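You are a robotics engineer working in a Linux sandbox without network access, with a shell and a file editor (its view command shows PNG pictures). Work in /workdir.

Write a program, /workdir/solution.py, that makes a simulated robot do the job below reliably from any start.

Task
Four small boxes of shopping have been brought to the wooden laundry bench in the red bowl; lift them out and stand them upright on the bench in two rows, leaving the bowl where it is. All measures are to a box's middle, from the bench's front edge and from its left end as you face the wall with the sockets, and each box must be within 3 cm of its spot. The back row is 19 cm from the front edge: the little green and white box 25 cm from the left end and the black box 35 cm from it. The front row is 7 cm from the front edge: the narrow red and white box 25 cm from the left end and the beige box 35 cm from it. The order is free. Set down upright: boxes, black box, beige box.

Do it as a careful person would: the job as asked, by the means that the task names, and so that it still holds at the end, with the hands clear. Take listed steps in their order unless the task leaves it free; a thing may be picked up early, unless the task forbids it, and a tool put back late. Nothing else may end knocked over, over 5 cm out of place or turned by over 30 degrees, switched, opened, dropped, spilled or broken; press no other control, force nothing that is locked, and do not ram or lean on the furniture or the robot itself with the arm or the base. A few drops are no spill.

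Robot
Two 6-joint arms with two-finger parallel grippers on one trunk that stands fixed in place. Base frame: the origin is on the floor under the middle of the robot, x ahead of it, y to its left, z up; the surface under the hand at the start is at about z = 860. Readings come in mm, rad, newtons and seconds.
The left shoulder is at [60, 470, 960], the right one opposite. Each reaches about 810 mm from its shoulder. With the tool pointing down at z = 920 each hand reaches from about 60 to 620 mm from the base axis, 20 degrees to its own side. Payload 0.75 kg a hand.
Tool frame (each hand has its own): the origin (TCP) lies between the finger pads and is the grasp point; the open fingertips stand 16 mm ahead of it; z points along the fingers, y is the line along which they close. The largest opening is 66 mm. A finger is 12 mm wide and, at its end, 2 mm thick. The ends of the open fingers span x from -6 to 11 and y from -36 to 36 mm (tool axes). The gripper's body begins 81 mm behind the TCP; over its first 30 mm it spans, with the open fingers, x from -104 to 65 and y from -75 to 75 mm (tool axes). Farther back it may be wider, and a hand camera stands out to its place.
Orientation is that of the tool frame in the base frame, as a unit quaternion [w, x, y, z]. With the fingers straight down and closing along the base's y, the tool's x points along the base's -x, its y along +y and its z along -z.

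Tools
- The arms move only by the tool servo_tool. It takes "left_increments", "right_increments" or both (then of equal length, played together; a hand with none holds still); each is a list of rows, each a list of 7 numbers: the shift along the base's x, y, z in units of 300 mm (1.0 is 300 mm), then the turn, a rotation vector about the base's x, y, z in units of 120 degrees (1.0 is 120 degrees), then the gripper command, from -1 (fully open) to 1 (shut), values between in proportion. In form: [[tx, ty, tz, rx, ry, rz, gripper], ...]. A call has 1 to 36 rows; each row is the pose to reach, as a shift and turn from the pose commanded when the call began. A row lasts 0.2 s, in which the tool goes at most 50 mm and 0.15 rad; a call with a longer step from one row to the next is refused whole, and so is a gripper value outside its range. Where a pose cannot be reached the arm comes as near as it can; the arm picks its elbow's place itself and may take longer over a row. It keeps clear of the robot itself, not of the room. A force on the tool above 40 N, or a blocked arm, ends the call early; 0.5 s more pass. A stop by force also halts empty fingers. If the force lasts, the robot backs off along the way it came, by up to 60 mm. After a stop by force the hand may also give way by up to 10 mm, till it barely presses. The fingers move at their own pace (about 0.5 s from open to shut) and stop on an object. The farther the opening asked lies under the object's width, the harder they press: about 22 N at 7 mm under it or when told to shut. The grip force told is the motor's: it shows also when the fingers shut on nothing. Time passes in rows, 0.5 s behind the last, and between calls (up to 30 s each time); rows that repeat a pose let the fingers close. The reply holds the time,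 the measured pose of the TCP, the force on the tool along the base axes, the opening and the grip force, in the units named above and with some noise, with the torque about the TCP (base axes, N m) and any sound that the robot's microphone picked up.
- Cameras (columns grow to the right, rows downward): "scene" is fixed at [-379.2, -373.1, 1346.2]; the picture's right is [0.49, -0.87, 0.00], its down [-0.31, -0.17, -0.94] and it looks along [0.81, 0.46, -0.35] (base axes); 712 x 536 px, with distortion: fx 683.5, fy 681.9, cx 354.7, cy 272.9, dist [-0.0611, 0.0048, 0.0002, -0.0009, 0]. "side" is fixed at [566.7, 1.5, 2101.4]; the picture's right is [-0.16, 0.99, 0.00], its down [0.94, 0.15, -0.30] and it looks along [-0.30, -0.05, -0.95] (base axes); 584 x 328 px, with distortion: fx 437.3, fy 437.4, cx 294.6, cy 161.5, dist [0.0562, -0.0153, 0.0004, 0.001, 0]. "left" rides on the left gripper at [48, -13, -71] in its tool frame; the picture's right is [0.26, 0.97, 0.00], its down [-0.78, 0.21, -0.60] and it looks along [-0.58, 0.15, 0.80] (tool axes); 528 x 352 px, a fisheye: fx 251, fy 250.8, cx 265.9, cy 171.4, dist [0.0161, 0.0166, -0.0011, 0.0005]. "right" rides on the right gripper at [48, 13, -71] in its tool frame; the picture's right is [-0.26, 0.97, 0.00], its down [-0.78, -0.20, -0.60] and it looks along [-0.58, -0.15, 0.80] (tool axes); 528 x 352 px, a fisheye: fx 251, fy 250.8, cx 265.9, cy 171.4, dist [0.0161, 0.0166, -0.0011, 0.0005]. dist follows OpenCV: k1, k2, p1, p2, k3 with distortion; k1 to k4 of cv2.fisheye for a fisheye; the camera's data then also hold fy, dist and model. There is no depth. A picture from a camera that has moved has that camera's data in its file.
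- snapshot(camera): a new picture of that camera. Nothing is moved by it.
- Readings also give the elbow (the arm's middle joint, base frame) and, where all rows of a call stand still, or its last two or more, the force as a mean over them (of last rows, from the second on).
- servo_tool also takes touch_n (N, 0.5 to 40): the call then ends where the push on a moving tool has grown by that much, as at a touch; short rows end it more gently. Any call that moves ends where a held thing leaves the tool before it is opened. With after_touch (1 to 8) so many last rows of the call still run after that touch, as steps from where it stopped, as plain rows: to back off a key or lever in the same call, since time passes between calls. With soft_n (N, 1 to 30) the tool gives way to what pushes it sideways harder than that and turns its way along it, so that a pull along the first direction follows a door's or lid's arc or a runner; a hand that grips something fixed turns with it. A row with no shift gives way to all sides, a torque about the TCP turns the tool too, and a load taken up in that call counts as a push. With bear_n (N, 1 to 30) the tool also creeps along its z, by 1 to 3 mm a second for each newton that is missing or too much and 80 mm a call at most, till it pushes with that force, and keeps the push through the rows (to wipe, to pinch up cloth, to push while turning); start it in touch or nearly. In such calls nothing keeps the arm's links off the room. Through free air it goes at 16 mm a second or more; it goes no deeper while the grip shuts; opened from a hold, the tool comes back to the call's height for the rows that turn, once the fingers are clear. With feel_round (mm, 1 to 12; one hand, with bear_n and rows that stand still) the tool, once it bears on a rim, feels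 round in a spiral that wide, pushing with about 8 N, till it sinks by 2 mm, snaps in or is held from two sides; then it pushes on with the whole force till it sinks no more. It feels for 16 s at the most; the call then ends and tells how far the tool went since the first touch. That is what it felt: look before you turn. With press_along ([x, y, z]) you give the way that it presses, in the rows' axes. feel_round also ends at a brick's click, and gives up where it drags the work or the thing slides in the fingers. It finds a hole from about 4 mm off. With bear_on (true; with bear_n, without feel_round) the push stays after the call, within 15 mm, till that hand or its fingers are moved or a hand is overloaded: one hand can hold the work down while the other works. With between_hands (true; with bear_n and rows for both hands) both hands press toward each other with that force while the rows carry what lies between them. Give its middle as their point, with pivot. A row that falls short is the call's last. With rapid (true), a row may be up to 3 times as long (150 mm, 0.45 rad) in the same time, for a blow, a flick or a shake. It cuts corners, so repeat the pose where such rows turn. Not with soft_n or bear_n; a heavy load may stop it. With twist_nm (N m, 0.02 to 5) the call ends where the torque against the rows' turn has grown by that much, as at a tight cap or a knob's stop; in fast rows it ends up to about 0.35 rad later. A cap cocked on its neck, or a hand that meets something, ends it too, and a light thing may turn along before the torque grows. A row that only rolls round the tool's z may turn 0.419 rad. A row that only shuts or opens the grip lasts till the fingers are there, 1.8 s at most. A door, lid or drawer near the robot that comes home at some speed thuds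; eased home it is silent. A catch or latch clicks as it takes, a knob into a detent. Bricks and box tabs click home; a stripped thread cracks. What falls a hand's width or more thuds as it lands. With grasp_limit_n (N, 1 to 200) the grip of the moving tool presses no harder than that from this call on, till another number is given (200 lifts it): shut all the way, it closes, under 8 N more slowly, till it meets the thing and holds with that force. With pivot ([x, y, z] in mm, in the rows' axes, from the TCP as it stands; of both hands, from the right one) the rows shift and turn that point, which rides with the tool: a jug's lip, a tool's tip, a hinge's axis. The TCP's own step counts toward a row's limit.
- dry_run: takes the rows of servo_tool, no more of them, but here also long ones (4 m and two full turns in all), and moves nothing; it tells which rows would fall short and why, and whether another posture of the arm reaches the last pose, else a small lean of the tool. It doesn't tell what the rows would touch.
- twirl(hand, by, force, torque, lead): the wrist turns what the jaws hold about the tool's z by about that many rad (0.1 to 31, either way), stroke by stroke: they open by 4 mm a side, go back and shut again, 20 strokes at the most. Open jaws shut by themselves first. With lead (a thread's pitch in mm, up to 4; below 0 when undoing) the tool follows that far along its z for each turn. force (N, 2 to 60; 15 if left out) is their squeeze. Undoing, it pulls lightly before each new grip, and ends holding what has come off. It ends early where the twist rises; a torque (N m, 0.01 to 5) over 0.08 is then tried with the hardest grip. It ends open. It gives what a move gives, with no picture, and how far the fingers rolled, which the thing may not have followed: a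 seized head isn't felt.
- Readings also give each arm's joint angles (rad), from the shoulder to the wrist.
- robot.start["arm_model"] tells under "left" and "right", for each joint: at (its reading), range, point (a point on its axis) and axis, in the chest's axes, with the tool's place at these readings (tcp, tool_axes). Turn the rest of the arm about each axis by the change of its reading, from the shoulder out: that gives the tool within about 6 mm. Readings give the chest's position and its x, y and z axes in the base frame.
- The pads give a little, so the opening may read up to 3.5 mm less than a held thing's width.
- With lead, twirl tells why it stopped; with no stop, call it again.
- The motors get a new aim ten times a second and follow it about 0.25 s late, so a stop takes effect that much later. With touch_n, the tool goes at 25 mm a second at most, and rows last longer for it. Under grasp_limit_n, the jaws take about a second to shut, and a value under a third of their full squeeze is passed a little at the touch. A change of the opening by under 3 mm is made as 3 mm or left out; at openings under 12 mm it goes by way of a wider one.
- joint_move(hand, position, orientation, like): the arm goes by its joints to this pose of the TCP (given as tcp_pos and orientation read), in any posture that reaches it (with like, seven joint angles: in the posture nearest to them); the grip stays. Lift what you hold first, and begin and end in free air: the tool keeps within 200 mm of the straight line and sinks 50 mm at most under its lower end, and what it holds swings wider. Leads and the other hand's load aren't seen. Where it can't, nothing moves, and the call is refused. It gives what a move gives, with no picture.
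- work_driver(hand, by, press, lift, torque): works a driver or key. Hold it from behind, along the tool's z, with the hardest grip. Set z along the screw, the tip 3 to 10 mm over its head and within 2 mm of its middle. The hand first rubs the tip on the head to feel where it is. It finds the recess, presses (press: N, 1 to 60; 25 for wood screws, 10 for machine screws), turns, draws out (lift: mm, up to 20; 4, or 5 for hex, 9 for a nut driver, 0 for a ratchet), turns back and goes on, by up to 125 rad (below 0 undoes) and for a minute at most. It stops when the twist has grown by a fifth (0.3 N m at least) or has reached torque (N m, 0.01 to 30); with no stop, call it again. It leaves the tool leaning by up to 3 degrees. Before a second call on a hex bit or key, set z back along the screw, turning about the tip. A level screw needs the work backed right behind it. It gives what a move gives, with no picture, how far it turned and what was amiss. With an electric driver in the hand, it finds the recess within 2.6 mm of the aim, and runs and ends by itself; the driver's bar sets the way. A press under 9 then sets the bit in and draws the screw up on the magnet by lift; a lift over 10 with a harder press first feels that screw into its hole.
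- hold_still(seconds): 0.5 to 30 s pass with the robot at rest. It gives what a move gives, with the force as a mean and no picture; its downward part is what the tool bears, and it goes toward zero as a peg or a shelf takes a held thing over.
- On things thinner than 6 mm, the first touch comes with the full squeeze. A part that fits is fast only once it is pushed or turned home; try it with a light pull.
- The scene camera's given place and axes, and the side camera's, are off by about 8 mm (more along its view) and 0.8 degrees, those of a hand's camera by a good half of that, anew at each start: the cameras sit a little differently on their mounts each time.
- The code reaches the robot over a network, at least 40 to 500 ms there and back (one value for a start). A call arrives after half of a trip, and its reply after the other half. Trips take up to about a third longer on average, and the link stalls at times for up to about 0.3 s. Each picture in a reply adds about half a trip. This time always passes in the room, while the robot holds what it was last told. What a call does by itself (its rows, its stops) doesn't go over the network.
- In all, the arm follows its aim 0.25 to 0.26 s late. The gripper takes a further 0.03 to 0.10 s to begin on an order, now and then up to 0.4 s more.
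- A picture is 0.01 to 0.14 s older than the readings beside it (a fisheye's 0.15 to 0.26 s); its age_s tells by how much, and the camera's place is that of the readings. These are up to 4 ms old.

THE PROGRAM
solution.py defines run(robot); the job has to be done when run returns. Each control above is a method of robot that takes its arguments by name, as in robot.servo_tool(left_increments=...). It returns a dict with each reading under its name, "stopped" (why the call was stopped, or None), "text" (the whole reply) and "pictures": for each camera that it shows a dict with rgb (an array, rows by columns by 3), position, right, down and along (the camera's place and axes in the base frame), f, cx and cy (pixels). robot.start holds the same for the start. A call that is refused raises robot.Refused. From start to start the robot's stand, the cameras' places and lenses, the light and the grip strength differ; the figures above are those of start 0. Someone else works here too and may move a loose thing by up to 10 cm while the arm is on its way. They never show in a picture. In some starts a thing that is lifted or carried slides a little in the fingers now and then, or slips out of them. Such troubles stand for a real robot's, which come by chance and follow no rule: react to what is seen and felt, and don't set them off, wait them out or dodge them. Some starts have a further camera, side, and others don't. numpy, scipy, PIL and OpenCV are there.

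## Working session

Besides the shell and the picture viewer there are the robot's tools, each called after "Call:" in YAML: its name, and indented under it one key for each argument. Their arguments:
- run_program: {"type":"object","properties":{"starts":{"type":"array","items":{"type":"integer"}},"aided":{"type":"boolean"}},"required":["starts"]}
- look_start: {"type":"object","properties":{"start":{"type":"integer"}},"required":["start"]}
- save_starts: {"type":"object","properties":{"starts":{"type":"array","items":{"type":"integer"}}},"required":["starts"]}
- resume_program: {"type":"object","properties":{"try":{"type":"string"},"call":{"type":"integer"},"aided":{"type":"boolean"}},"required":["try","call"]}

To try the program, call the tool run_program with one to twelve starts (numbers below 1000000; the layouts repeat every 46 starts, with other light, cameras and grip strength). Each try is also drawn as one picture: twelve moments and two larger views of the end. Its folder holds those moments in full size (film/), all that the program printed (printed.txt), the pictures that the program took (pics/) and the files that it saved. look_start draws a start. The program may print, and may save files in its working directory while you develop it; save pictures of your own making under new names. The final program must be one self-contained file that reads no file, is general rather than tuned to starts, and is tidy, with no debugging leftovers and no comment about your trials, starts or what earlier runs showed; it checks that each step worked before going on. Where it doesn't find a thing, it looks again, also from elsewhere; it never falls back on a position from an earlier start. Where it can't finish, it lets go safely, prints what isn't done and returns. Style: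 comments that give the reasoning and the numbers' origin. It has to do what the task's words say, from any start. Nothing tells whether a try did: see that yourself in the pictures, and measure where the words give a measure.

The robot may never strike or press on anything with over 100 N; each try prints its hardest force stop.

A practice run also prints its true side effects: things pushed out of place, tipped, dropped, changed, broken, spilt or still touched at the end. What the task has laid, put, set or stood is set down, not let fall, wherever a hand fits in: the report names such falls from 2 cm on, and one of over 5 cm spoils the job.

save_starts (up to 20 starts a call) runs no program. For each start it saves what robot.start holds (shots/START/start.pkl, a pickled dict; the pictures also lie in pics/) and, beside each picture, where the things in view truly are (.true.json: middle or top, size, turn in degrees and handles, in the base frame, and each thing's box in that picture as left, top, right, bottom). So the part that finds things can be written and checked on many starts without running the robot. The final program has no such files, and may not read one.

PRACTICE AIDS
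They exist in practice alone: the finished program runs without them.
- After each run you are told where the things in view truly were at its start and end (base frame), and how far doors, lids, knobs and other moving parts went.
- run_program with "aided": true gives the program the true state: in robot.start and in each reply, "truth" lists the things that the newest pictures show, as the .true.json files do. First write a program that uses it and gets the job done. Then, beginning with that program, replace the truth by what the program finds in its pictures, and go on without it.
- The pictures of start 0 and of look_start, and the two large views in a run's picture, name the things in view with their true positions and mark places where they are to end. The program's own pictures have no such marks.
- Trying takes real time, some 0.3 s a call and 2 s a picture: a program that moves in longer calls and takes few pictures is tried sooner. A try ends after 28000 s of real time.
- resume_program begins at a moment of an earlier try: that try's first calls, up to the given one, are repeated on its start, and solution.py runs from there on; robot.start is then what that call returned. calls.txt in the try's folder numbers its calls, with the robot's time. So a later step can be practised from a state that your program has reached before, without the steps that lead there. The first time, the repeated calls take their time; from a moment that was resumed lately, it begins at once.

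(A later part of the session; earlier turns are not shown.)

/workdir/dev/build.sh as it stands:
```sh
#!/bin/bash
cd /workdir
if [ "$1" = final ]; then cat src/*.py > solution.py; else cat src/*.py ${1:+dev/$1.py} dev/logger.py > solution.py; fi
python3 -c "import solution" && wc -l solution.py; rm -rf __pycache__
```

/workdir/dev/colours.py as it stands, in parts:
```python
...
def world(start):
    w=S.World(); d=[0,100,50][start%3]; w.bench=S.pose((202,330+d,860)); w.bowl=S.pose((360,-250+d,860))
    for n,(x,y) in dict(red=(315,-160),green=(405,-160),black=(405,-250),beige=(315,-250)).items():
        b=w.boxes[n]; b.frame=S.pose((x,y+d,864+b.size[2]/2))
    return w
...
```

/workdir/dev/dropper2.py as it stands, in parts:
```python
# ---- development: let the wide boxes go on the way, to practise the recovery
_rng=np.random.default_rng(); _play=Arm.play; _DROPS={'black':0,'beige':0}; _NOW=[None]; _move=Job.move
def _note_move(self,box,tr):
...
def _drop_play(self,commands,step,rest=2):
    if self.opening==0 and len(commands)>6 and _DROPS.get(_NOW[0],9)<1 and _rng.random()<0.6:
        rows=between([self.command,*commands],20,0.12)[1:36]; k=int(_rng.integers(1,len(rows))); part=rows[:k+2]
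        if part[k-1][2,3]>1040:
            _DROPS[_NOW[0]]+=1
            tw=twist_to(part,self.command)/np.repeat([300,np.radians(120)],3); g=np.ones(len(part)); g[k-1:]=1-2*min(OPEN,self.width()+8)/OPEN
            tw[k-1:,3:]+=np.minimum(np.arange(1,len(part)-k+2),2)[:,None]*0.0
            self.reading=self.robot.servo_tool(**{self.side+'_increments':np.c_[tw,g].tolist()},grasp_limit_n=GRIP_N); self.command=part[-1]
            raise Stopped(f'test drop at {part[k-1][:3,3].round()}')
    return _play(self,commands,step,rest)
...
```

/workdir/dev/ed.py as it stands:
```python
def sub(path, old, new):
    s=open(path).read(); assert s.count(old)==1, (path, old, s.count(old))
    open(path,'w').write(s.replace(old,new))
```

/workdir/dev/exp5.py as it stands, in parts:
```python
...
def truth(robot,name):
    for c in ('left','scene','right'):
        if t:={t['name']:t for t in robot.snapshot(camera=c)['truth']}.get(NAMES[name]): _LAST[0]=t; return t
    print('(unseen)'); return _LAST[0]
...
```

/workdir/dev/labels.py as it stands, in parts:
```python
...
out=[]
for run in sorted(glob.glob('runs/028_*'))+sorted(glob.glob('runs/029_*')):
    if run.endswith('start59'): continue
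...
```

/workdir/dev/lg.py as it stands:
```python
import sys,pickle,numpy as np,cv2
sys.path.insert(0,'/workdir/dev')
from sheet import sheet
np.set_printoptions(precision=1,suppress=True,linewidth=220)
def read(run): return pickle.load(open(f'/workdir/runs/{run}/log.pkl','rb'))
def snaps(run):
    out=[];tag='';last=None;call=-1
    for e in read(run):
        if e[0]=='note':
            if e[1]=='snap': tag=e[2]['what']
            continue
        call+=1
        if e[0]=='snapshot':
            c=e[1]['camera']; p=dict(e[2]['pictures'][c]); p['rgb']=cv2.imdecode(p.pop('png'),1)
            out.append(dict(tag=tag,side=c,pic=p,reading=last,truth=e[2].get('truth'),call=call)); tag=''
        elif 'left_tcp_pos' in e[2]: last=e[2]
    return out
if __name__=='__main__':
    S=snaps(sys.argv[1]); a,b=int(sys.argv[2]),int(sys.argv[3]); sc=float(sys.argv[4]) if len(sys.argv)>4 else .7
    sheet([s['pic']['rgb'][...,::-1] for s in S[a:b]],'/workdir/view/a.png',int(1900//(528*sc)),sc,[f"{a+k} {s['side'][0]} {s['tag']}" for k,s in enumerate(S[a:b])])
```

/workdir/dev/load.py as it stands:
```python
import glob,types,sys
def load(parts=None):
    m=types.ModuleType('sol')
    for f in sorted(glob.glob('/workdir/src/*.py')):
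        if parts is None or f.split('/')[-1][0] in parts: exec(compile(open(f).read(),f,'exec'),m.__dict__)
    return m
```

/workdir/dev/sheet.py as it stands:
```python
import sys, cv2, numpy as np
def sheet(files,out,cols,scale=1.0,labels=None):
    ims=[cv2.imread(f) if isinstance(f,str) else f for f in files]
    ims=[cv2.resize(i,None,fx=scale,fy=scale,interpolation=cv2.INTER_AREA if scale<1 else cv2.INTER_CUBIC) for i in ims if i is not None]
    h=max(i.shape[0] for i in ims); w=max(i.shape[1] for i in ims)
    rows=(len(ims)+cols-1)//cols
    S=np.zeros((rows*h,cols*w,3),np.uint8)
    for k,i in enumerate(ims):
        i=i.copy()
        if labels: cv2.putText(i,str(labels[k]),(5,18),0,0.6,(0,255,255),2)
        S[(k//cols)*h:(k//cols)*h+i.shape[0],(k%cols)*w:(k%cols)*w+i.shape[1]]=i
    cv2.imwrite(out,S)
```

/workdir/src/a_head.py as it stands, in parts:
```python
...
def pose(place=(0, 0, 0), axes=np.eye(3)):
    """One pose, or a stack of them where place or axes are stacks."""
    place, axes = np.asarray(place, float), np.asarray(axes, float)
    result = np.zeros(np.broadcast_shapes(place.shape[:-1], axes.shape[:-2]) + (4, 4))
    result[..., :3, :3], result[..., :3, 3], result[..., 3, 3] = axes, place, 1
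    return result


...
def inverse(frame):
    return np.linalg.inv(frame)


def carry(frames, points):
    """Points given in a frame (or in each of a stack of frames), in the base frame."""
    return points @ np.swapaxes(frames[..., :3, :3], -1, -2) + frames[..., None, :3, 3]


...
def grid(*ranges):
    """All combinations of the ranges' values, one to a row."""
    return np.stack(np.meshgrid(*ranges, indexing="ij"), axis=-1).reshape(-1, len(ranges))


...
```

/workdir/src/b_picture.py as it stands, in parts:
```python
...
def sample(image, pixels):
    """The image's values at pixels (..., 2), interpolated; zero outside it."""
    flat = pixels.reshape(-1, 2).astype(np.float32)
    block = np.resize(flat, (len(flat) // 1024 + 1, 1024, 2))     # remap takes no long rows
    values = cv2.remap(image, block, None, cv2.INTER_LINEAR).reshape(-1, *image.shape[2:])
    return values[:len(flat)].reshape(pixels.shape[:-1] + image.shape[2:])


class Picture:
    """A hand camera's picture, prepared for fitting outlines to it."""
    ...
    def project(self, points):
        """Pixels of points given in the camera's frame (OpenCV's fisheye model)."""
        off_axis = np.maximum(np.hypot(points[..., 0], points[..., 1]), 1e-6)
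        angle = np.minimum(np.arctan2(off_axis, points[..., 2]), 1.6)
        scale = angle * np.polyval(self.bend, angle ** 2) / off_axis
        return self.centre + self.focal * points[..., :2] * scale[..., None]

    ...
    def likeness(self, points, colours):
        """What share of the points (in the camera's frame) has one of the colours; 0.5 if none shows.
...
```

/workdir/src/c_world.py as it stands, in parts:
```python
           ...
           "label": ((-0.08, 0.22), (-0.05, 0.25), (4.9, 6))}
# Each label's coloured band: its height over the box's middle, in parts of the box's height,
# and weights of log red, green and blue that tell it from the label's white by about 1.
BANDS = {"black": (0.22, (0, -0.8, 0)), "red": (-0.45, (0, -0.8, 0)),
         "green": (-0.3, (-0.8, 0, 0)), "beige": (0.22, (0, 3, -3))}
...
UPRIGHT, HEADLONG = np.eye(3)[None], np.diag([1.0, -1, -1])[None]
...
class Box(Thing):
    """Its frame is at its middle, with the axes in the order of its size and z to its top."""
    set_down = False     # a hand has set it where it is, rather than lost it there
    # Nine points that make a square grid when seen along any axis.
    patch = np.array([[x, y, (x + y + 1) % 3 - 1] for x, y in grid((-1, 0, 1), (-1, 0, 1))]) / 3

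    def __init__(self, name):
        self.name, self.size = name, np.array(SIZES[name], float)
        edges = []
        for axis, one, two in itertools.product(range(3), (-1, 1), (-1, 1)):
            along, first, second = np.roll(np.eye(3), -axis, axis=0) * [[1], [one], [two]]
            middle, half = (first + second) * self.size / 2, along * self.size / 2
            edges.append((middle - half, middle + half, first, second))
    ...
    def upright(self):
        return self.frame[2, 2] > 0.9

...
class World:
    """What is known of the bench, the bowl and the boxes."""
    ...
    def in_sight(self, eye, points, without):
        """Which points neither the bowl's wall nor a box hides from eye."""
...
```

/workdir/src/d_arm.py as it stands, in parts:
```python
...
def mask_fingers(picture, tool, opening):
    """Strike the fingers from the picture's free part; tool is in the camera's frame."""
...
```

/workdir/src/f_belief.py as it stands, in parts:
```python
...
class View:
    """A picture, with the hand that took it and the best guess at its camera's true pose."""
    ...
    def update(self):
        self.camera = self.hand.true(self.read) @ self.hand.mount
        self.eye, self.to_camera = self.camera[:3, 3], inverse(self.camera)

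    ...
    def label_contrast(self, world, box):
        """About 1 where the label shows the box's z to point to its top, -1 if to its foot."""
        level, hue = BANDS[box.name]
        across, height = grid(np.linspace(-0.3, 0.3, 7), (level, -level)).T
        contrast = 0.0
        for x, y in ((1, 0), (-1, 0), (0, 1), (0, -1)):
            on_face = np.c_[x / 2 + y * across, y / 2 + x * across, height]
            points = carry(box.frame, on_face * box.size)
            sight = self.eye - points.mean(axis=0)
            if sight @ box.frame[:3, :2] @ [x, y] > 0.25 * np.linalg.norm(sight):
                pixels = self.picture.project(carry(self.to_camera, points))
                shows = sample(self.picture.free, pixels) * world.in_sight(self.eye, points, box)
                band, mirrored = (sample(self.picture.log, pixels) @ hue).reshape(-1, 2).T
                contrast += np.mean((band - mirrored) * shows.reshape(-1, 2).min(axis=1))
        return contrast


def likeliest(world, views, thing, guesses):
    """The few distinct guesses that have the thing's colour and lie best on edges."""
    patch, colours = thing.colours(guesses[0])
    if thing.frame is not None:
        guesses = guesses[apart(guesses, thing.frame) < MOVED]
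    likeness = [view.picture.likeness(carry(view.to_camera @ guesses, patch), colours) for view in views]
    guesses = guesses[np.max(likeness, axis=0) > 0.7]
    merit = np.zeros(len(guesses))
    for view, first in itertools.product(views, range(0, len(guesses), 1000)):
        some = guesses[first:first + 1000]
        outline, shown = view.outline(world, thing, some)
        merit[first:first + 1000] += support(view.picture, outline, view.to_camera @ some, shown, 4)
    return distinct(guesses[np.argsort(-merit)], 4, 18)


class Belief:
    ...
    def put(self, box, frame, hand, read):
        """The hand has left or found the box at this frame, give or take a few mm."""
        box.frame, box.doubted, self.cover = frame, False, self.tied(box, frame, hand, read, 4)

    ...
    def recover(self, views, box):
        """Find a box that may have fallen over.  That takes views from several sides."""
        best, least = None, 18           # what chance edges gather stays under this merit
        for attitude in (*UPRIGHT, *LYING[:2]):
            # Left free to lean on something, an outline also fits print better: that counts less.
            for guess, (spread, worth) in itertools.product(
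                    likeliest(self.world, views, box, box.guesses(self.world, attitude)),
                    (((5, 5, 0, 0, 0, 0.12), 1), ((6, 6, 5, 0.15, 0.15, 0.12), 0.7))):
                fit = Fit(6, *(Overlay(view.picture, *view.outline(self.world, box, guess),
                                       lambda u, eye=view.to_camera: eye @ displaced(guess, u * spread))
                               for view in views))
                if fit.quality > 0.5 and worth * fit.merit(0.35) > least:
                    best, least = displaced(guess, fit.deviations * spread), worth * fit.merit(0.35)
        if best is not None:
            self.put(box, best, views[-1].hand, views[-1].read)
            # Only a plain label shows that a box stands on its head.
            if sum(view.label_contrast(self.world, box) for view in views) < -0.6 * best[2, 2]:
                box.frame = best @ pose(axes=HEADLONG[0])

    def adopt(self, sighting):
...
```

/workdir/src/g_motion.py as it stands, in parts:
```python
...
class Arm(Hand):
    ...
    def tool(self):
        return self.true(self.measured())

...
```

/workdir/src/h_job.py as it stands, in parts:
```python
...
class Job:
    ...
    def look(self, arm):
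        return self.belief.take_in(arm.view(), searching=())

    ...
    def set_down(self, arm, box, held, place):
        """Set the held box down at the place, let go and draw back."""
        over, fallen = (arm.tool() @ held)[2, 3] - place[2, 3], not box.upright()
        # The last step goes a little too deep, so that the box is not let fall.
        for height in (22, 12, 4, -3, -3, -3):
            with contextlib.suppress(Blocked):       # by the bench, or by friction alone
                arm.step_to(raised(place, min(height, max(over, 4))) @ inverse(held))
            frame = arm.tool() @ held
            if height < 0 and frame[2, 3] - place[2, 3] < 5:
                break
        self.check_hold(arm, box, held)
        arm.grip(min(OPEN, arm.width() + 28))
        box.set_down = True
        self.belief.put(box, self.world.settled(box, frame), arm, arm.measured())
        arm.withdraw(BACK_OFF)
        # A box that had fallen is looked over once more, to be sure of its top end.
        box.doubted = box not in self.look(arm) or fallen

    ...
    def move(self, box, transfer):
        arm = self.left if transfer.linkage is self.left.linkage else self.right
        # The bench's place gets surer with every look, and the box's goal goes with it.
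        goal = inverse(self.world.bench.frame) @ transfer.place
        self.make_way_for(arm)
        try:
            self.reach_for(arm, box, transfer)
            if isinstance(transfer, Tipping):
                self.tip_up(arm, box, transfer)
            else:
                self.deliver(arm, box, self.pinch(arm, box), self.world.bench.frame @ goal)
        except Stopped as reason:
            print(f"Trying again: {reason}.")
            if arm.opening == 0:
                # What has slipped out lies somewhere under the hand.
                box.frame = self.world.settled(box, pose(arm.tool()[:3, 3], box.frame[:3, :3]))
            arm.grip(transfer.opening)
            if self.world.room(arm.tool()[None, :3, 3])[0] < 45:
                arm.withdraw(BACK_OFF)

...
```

View /workdir/view/a.png

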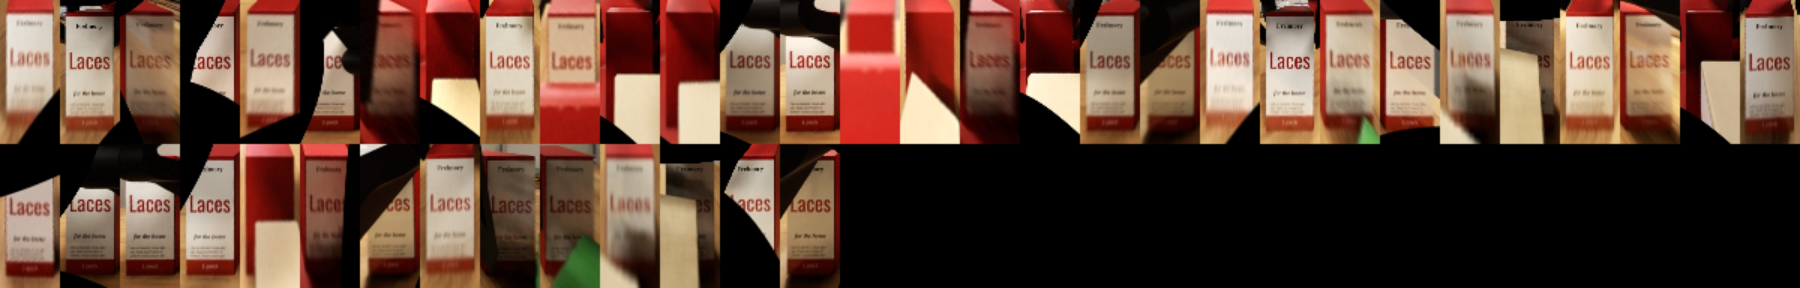

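```bash
cd /workdir; export OMP_NUM_THREADS=1; cat > dev/labels2.py <<'E'
import sys,glob,pickle
sys.path.insert(0,'/workdir/dev')
from load import *
from lg import *
S=load('abcdef')
D=pickle.load(open('/tmp/redviews.pkl','rb')); rng=np.random.default_rng(0)
def vote(P,cam,w,box,levels,hue,gate):
    across,height=S.grid(np.linspace(-.3,.3,7),levels,(1,-1))[:,0],np.prod(S.grid(np.linspace(-.3,.3,7),levels,(1,-1))[:,1:],axis=1)
    c=0.; eye=cam[:3,3]; tc=S.inverse(cam)
    for x,y in((1,0),(-1,0),(0,1),(0,-1)):
        pts=S.carry(box.frame,np.c_[x/2+y*across,y/2+x*across,height]*box.size); sight=eye-pts.mean(0)
        if sight@box.frame[:3,:2]@[x,y]>.25*np.linalg.norm(sight):
            px=P.project(S.carry(tc,pts)); shows=S.sample(P.free,px)*w.in_sight(eye,pts,box)
            b,m=(S.sample(P.log,px)@hue).reshape(-1,2).T
            v=np.mean((b-m)*shows.reshape(-1,2).min(1))
            if gate:
                a,h=S.grid((-.3,0,.3),(.28,-.28)).T
                q=S.sample(P.log,P.project(S.carry(tc,S.carry(box.frame,np.c_[x/2+y*a,y/2+x*a,h]*box.size))))
                v*=(q[:,0]-q[:,1]).reshape(3,2).mean(0).max()<gate
            c+=v
    return c
V={'old':((-.45,),(0,-.8,0),0),'oldgate':((-.45,),(0,-.8,0),.45),'redband':((-.45,),(1.2,-1.2,0),0),'redbandgate':((-.45,),(1.2,-1.2,0),.45),
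 'text':((.06,.1,.14),(4,-4,0),0),'textgate':((.06,.1,.14),(4,-4,0),.45),'text1':((.11,),(4,-4,0),.45),'both':((.11,-.44),(2,-2,0),.45),'both3':((.08,.14,-.44),(2.5,-2.5,0),.45),'both3ng':((.08,.14,-.44),(2.5,-2.5,0),0)}
R={k:[] for k in V}
for run,where,p,frames,cam,mount,wd in D:
    p=dict(p); p['rgb']=cv2.imdecode(p['png'],1); P=S.Picture(p); S.mask_fingers(P,S.inverse(mount),wd or 66)
    w=S.World()
    for t in w.things: t.frame=frames[t.name]
    box=[b for b in w.boxes if b.name=='red'][0]; f=box.frame
    for k,a in V.items():
        row=[]
        for noise,hide in((0,0),(3,0),(3,0),(5,0),(5,0),(2,1)):
            box.frame=S.pose(np.r_[np.random.default_rng(len(R[k])*7+len(row)).normal(0,noise,2),0])@f
            for t in w.boxes:
                if t is not box: t.frame=None if hide else frames[t.name]
            row.append(vote(P,cam,w,box,*a))
        R[k].append(row)
for k,r in R.items():
    r=np.array(r); print(f'{k:12}',' | '.join(f"+{(r[:,c]>.3).mean()*100:4.1f} -{(r[:,c]<-.15).mean()*100:4.1f} --{(r[:,c]<-.4).mean()*100:4.1f}" for c in([0],[1,2],[3,4],[5])),'median+ %.2f'%np.median(r[:,0][r[:,0]>.2]))
E
python3 dev/labels2.py
```

```text
old          +14.6 - 3.9 -- 0.0 | +12.8 -10.2 -- 4.5 | +13.7 -10.8 -- 6.0 | +13.1 -24.6 --17.5 median+ 0.61
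oldgate      +13.6 - 0.2 -- 0.0 | + 7.7 - 2.6 -- 1.7 | + 8.0 - 2.7 -- 2.1 | +10.2 - 1.9 -- 0.7 median+ 0.70
redband      +10.5 -15.3 -- 3.2 | + 8.0 -16.5 -- 7.7 | + 9.9 -15.3 -- 8.5 | + 8.0 -31.1 --20.7 median+ 0.67
redbandgate  +10.5 - 0.2 -- 0.0 | + 6.0 - 3.0 -- 1.6 | + 5.4 - 3.4 -- 2.7 | + 7.1 - 2.2 -- 1.5 median+ 0.67
text         +22.9 - 6.3 -- 0.5 | +20.6 - 6.7 -- 1.8 | +19.3 - 9.4 -- 3.0 | +31.4 - 6.8 -- 1.9 median+ 0.43
textgate     +21.7 - 0.0 -- 0.0 | +17.8 - 0.6 -- 0.4 | +15.0 - 2.7 -- 1.7 | +21.2 - 0.0 -- 0.0 median+ 0.47
text1        +23.6 - 0.0 -- 0.0 | +16.8 - 0.1 -- 0.1 | +14.0 - 2.1 -- 1.3 | +20.9 - 0.0 -- 0.0 median+ 0.63
both         +12.4 - 0.0 -- 0.0 | + 8.3 - 2.1 -- 1.0 | + 7.5 - 3.2 -- 2.4 | +10.2 - 1.0 -- 0.5 median+ 0.56
both3        +11.9 - 0.0 -- 0.0 | + 9.4 - 1.3 -- 1.0 | + 8.8 - 3.2 -- 2.2 | +12.7 - 0.5 -- 0.2 median+ 0.48
both3ng      +13.1 - 4.4 -- 0.0 | +12.5 -10.1 -- 3.9 | +12.3 -11.6 -- 5.2 | +20.0 -18.5 --11.4 median+ 0.49
```

```bash
cd /workdir; export OMP_NUM_THREADS=1; cat > dev/labels3.py <<'E'
import sys,glob,pickle
sys.path.insert(0,'/workdir/dev')
from load import *
from lg import *
S=load('abcdef')
exec(open('dev/labels2.py').read().split('rng=np.random.default_rng(0)')[1].split("V={")[0].replace("for x,y in((1,0),(-1,0),(0,1),(0,-1)):","for x,y in((1,0),(-1,0),(0,1),(0,-1))[:faces]:").replace('hue,gate):','hue,gate,faces=4):'))
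D={n:[] for n in('black','green','beige')}
for run in sorted(glob.glob('runs/028_*'))+sorted(glob.glob('runs/029_*')):
    if run.endswith('start59'): continue
    L=read(run.split('/')[1])
    for i,e in enumerate(L[:-1]):
        n=L[i+1]
        if e[0]=='snapshot' and n[0]=='note' and n[1]=='look':
            k=n[2]
            for name in D:
                if name in k['seen'] and k['frames'][name][2,2]>.9: D[name].append((dict(list(e[2]['pictures'].values())[0]),k['frames'],k['camera'],k['mount'],e[2].get(k['side']+'_width')))
rows=[]
for name in D:
    lv,hue=S.BANDS[name]; V={'old':((lv,),hue,0),'gate':((lv,),hue,.45),'two':((lv,),hue,0,2),'twogate':((lv,),hue,.45,2)}
    if name=='green': V['gg']=((lv,),(-2,2,0),.45,2); V['gb']=((lv,),(0,1.5,-1.5),.45,2)
    R={k:[] for k in V}; tiles=[]
    for p,frames,cam,mount,wd in D[name][::2]:
        p=dict(p); p['rgb']=cv2.imdecode(p['png'],1); P=S.Picture(p); S.mask_fingers(P,S.inverse(mount),wd or 66)
        w=S.World()
        for t in w.things: t.frame=frames[t.name]
        box=[b for b in w.boxes if b.name==name][0]; f=box.frame
        for x in(1,-1):
            h,a=S.grid(np.linspace(.6,-.6,96),np.linspace(-.6,.6,60)).T
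            pts=S.carry(f,np.c_[x/2+0*a,x*a,h]*box.size); sight=cam[:3,3]-pts.mean(0)
            if sight@f[:3,0]*x>.35*np.linalg.norm(sight): tiles.append(S.sample(p['rgb'],P.project(S.carry(S.inverse(cam),pts))).reshape(96,60,3)[...,::-1])
        for k,a in V.items():
            row=[]
            for noise,hide in((0,0),(3,0),(3,0),(5,0),(5,0),(2,1)):
                box.frame=S.pose(np.r_[np.random.default_rng(len(R[k])*7+len(row)).normal(0,noise,2),0])@f
                for t in w.boxes:
                    if t is not box: t.frame=None if hide else frames[t.name]
                row.append(vote(P,cam,w,box,*a))
            R[k].append(row)
    rows.append(np.hstack((tiles*3)[:20]))
    for k,r in R.items():
        r=np.array(r); print(f'{name} {k:8}',' | '.join(f"+{(r[:,c]>.3).mean()*100:4.1f} -{(r[:,c]<-.15).mean()*100:4.1f} --{(r[:,c]<-.4).mean()*100:4.1f}" for c in([0],[1,2],[3,4],[5])),'median+ %.2f'%np.median(r[:,0][r[:,0]>.2]))
cv2.imwrite('view/a.png',cv2.resize(np.vstack(rows),None,fx=1.5,fy=1.5))
E
python3 dev/labels3.py
```

```text
black old      +37.6 - 0.0 -- 0.0 | +34.2 - 2.0 -- 1.8 | +30.3 - 5.0 -- 2.9 | +40.3 - 0.9 -- 0.0 median+ 1.20
black gate     +37.1 - 0.0 -- 0.0 | +33.3 - 2.0 -- 1.8 | +29.9 - 4.8 -- 2.9 | +38.5 - 0.9 -- 0.0 median+ 1.20
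black two      +37.6 - 0.0 -- 0.0 | +33.9 - 2.0 -- 1.8 | +30.1 - 4.5 -- 2.7 | +37.1 - 1.4 -- 0.0 median+ 1.20
black twogate  +37.1 - 0.0 -- 0.0 | +33.3 - 2.0 -- 1.8 | +29.6 - 4.3 -- 2.7 | +35.3 - 1.4 -- 0.0 median+ 1.20
green old      +32.1 -14.7 -- 1.1 | +28.7 -16.6 -- 2.4 | +26.8 -23.7 -- 7.9 | +32.1 -20.5 -- 6.3 median+ 0.78
green gate     +32.1 -14.7 -- 1.1 | +28.7 -15.8 -- 2.1 | +26.3 -18.7 -- 4.2 | +32.1 -19.5 -- 5.8 median+ 0.78
green two      +32.1 - 0.0 -- 0.0 | +29.2 - 0.3 -- 0.0 | +25.8 - 3.4 -- 1.1 | +32.1 - 1.6 -- 1.1 median+ 0.79
green twogate  +32.1 - 0.0 -- 0.0 | +27.9 - 0.3 -- 0.0 | +24.2 - 2.9 -- 1.1 | +31.6 - 1.1 -- 1.1 median+ 0.79
green gg       +21.1 - 0.0 -- 0.0 | +17.4 - 3.4 -- 1.3 | +14.2 - 7.9 -- 4.5 | +21.1 - 1.1 -- 1.1 median+ 0.50
green gb       +26.3 - 0.0 -- 0.0 | +23.2 - 0.5 -- 0.3 | +19.2 - 3.2 -- 2.4 | +26.8 - 0.0 -- 0.0 median+ 0.63
beige old      +17.7 - 2.4 -- 0.0 | +14.9 - 2.7 -- 0.3 | +13.4 - 5.2 -- 2.7 | +21.3 - 1.2 -- 0.0 median+ 0.71
beige gate     +15.2 - 0.6 -- 0.0 | +12.2 - 1.5 -- 0.3 | + 8.5 - 3.0 -- 2.1 | +15.2 - 0.0 -- 0.0 median+ 0.71
beige two      +17.7 - 0.0 -- 0.0 | +14.6 - 0.6 -- 0.3 | +12.5 - 2.7 -- 2.1 | +18.3 - 0.0 -- 0.0 median+ 0.71
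beige twogate  +15.2 - 0.0 -- 0.0 | +12.2 - 0.6 -- 0.3 | + 8.5 - 1.8 -- 1.5 | +15.2 - 0.0 -- 0.0 median+ 0.71
```

View /workdir/view/a.png

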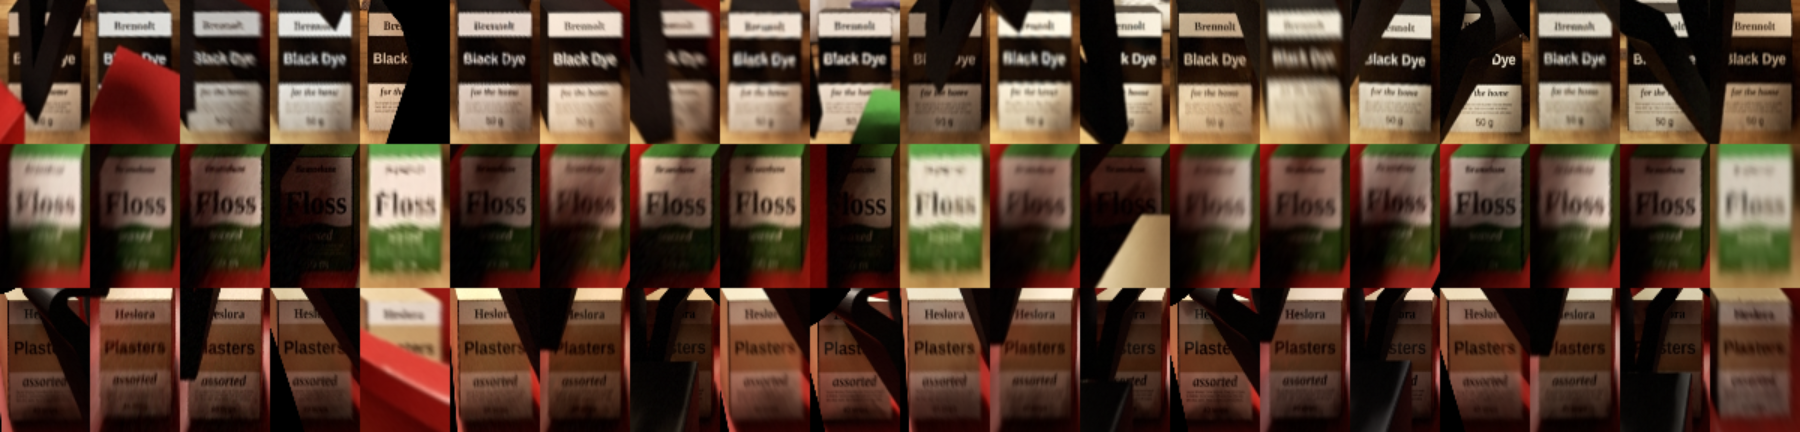

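```bash
cd /workdir; python3 - <<'E'
import sys; sys.path.insert(0,'dev')
from ed import sub
sub('src/c_world.py','''# Each label's coloured band: its height over the box's middle, in parts of the box's height,
# and weights of log red, green and blue that tell it from the label's white by about 1.
BANDS = {"black": (0.22, (0, -0.8, 0)), "red": (-0.45, (0, -0.8, 0)),''','''# Each label's coloured band or name: its height over the box's middle, in parts of the box's
# height, and weights of log red, green and blue that tell it from the label's white by about 1.
BANDS = {"black": (0.22, (0, -0.8, 0)), "red": (0.11, (5, -5, 0)),''')
sub('src/c_world.py','''    set_down = False     # a hand has set it where it is, rather than lost it there
''','''    set_down = False     # a hand has set it where it is, rather than lost it there
    tumbled = False      # it has fallen, and its label has not been seen upright since
''')
s=open('src/f_belief.py').read()
a=s.index('        level, hue = BANDS[box.name]'); b=s.index('        return contrast')
s=s[:a]+'''        level, hue = BANDS[box.name]
        across, height = grid(np.linspace(-0.3, 0.3, 7), (level, -level, 0.28, -0.28)).T
        # A square box's outline does not tell which of its faces are labelled.
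        faces = [(1, 0), (-1, 0)] + [(0, 1), (0, -1)] * bool(box.size[0] == box.size[1])
        contrast = 0.0
        for x, y in faces:
            on_face = np.c_[x / 2 + y * across, y / 2 + x * across, height]
            points = carry(box.frame, on_face * box.size)
            pixels = self.picture.project(carry(self.to_camera, points))
            colours = sample(self.picture.log, pixels).reshape(-1, 4, 3)
            sight = self.eye - points.mean(axis=0)
            facing = sight @ box.frame[:3, :2] @ [x, y] > 0.25 * np.linalg.norm(sight)
            # No label is red a quarter of its height from either end: that is a bare face.
            if facing and (colours[:, 2:] @ [1, -1, 0]).mean(axis=0).max() < 0.5:
                shows = sample(self.picture.free, pixels) * world.in_sight(self.eye, points, box)
                band, mirrored = (colours[:, :2] @ hue).T
                contrast += np.mean((band - mirrored) * shows.reshape(-1, 4)[:, :2].min(axis=1))
'''+s[b:]
open('src/f_belief.py','w').write(s)
sub('src/f_belief.py','''        if best is not None:
            self.put(box, best, views[-1].hand, views[-1].read)
            # Only a plain label shows that a box stands on its head.
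            if sum(view.label_contrast(self.world, box) for view in views) < -0.6 * best[2, 2]:
                box.frame = best @ pose(axes=HEADLONG[0])
''','''        if best is None:
            return
        self.put(box, best, views[-1].hand, views[-1].read)
        if box.tumbled or not box.upright():
            # Either end may be its top; only a plain label shows that it stands on its head.
            contrast = sum(view.label_contrast(self.world, box) for view in views)
            box.tumbled = not (box.upright() and contrast > 0.5)
            if contrast < -0.5 * best[2, 2]:
                box.frame = best @ pose(axes=HEADLONG[0])
''')
sub('src/f_belief.py','''    likeness = [view.picture.likeness(carry(view.to_camera @ guesses, patch), colours) for view in views]
''','''    likeness = [view.picture.likeness(carry(view.to_camera @ guesses, patch), colours)
                for view in views]
''')
sub('src/h_job.py','''        over, fallen = (arm.tool() @ held)[2, 3] - place[2, 3], not box.upright()
''','''        over = (arm.tool() @ held)[2, 3] - place[2, 3]
''')
sub('src/h_job.py','''not in self.look(arm) or fallen''','''not in self.look(arm) or box.tumbled''')
sub('src/h_job.py','''                # What has slipped out lies somewhere under the hand.
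''','''                # What has slipped out lies somewhere under the hand.
                box.tumbled = True
''')
E
cat > dev/labels4.py <<'E'
import sys,glob,pickle
sys.path.insert(0,'/workdir/dev')
from load import *
from lg import *
S=load('abcdef')
# all logged recoveries: old votes against new votes
for run in sorted(glob.glob('runs/0[12][0-9]_*')):
    try: L=read(run.split('/')[1])
    except Exception: continue
    pics=[]; srch=None; truth={}
    for e in L:
        if e[0]=='snapshot': pics.append(list(e[2]['pictures'].values())[0])
        if e[0]!='note': truth.update({x['name']:x for x in e[2].get('truth') or []}); continue
        if e[1]=='search': srch=e[2]
        if e[1]=='recover' and e[2]['frame'] is not None and srch and 'cameras' in srch and 'votes' in e[2]:
            w=S.World()
            for t in w.things: t.frame=srch['frames'][t.name]
            box=[b for b in w.boxes if b.name==e[2]['box']][0]; box.frame=e[2]['frame']; v=[]
            for cam,p,wd in zip(srch['cameras'],pics[-len(srch['cameras']):],srch['widths']):
                p=dict(p); p['rgb']=cv2.imdecode(p['png'],1); V=S.View.__new__(S.View); V.picture=S.Picture(p); S.mask_fingers(V.picture,S.inverse(srch['mount']),wd)
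                V.eye=cam[:3,3]; V.to_camera=S.inverse(cam); v.append(V.label_contrast(w,box))
            tr=truth.get({'black':'black dye box','red':'laces box','green':'floss box','beige':'plasters box'}[box.name])
            print(run[5:],box.name,'up %.0f'%box.frame[2,2],'tilt',tr and tr['tilt'],'old %.2f new %.2f'%(sum(e[2]['votes']),sum(v)))
E
export OMP_NUM_THREADS=1; python3 dev/labels4.py > /tmp/l4.txt; wc -l /tmp/l4.txt; grep " red " /tmp/l4.txt | cut -c1-70; echo; grep -v " red " /tmp/l4.txt | awk '{o=$(NF-2); n=$NF; if (n<0.5 || (o-n)>0.3) print}'
```

```text
54 /tmp/l4.txt
010_start45 red up 1 tilt 0 old 1.30 new 0.68
010_start45 red up 1 tilt 0 old 1.50 new 0.73
010_start46 red up 1 tilt 0 old 1.11 new 0.97
010_start46 red up 1 tilt 0 old 1.14 new 0.87
010_start48 red up 1 tilt 33 old 0.26 new 0.14
010_start48 red up 1 tilt 33 old 0.55 new 0.03
010_start48 red up 1 tilt 33 old 0.58 new 0.37
011_start104 red up 1 tilt None old 1.56 new 0.81

010_start45 black up 0 tilt 64 old 0.00 new 0.00
010_start45 beige up 0 tilt 90 old 0.67 new -0.01
010_start45 black up 1 tilt 64 old 0.00 new 0.00
010_start45 beige up 0 tilt 90 old 1.67 new 0.09
010_start45 green up -0 tilt 90 old 0.37 new 0.37
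010_start45 beige up 0 tilt 90 old 0.76 new 0.00
010_start45 green up -0 tilt 90 old 0.38 new 0.38
010_start46 beige up 1 tilt 0 old 0.34 new 0.37
010_start46 beige up 1 tilt 0 old 0.40 new 0.00
010_start47 green up -0 tilt 90 old 0.14 new 0.42
010_start48 green up 1 tilt 0 old 0.60 new 0.40
012_start112 black up 1 tilt None old 0.36 new 0.00Traceback (most recent call last):
  File "/workdir/dev/labels4.py", line 17, in <module>
    for t in w.things: t.frame=srch['frames'][t.name]
                               ~~~~~~~~~~~~~~^^^^^^^^
KeyError: 'black'
```

```bash
cd /workdir; python3 - <<'E'
import sys; sys.path.insert(0,'dev')
from ed import sub
s=open('src/f_belief.py').read()
a=s.index('        level, hue = BANDS[box.name]'); b=s.index('        return contrast')
s=s[:a]+'''        level, hue = BANDS[box.name]
        across, height = grid(np.linspace(-0.3, 0.3, 7), (level, -level, 0.28, -0.28)).T
        contrast = 0.0
        for x, y in ((1, 0), (-1, 0), (0, 1), (0, -1)):
            on_face = np.c_[x / 2 + y * across, y / 2 + x * across, height]
            points = carry(box.frame, on_face * box.size)
            pixels = self.picture.project(carry(self.to_camera, points))
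            colours = sample(self.picture.log, pixels).reshape(-1, 4, 3)
            labelled = x != 0
            if box.name == "red":
                # It is square, so only their white over and under the name tells its labels.
                labelled = (colours[:, 2:] @ [1, -1, 0]).mean(axis=0).max() < 0.5
            sight = self.eye - points.mean(axis=0)
            if labelled and sight @ box.frame[:3, :2] @ [x, y] > 0.25 * np.linalg.norm(sight):
                shows = sample(self.picture.free, pixels) * world.in_sight(self.eye, points, box)
                band, mirrored = (colours[:, :2] @ hue).T
                contrast += np.mean((band - mirrored) * shows.reshape(-1, 4)[:, :2].min(axis=1))
'''+s[b:]
open('src/f_belief.py','w').write(s)
sub('dev/labels4.py',"t.frame=srch['frames'][t.name]","t.frame=srch['frames'].get(t.name)")
E
export OMP_NUM_THREADS=1; python3 dev/labels4.py > /tmp/l4.txt; wc -l /tmp/l4.txt; grep " red " /tmp/l4.txt | cut -c1-70 | tail -n +9; echo; grep -v " red " /tmp/l4.txt | awk '{o=$(NF-2); n=$NF; if (n<0.3 || (o-n)>0.3) print}'
```

```text
189 /tmp/l4.txt
026_start56 red up -1 tilt 0 old 0.92 new -0.75
026_start56 red up 0 tilt 90 old 1.15 new 0.91
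026_start56 red up 1 tilt 0 old 0.80 new 0.81
027_start53 red up 1 tilt 0 old 1.11 new 0.81
028_start127 red up 1 tilt None old 0.64 new 0.64
029_start58 red up 1 tilt 0 old 1.27 new 0.90
029_start58 red up 1 tilt 0 old 1.15 new 0.77
029_start58 red up 1 tilt 0 old 1.22 new 1.03
029_start59 red up -1 tilt 0 old 0.64 new 0.43
029_start59 red up -1 tilt 0 old 0.85 new 0.00
029_start59 red up -0 tilt 90 old 1.65 new 1.12
029_start59 red up 0 tilt 90 old 0.52 new 1.19
029_start59 red up 1 tilt 0 old 0.30 new 0.40
029_start61 red up 1 tilt 0 old 1.18 new 0.84
029_start62 red up 1 tilt 0 old 1.50 new 1.08
029_start62 red up 1 tilt 0 old 0.10 new 0.68
029_start63 red up 1 tilt 0 old 0.68 new 0.85

010_start45 black up 0 tilt 64 old 0.00 new 0.00
010_start45 beige up 0 tilt 90 old 0.67 new -0.01
010_start45 black up 1 tilt 64 old 0.00 new 0.00
010_start45 beige up 0 tilt 90 old 1.67 new 0.60
010_start45 beige up 0 tilt 90 old 0.76 new 0.00
026_start52 beige up 0 tilt 90 old 1.17 new 0.77
026_start52 black up -0 tilt 90 old 0.09 new 0.10
026_start53 black up 1 tilt 0 old 0.28 new 0.27
026_start53 beige up 1 tilt 0 old 0.03 new 0.00
026_start53 beige up 1 tilt 0 old 0.01 new 0.00
026_start54 beige up 0 tilt 90 old 0.25 new 0.04
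028_start125 black up 1 tilt None old 0.00 new 0.02
029_start63 black up 1 tilt 0 old -0.03 new 0.00
029_start63 beige up 1 tilt 0 old -0.00 new 0.00
```

```bash
cd /workdir; sed "s/_DROPS={'black':0,'beige':0}/_DROPS={'red':0,str(_rng.choice(['green','beige','black'])):0}/; s/_rng.random()<0.6/_rng.random()<0.8/" dev/dropper2.py > dev/dropper3.py; dev/build.sh dropper3; awk 'length>104{print FILENAME": "FNR": "length}' src/*.py
```

```text
1764 solution.py
```

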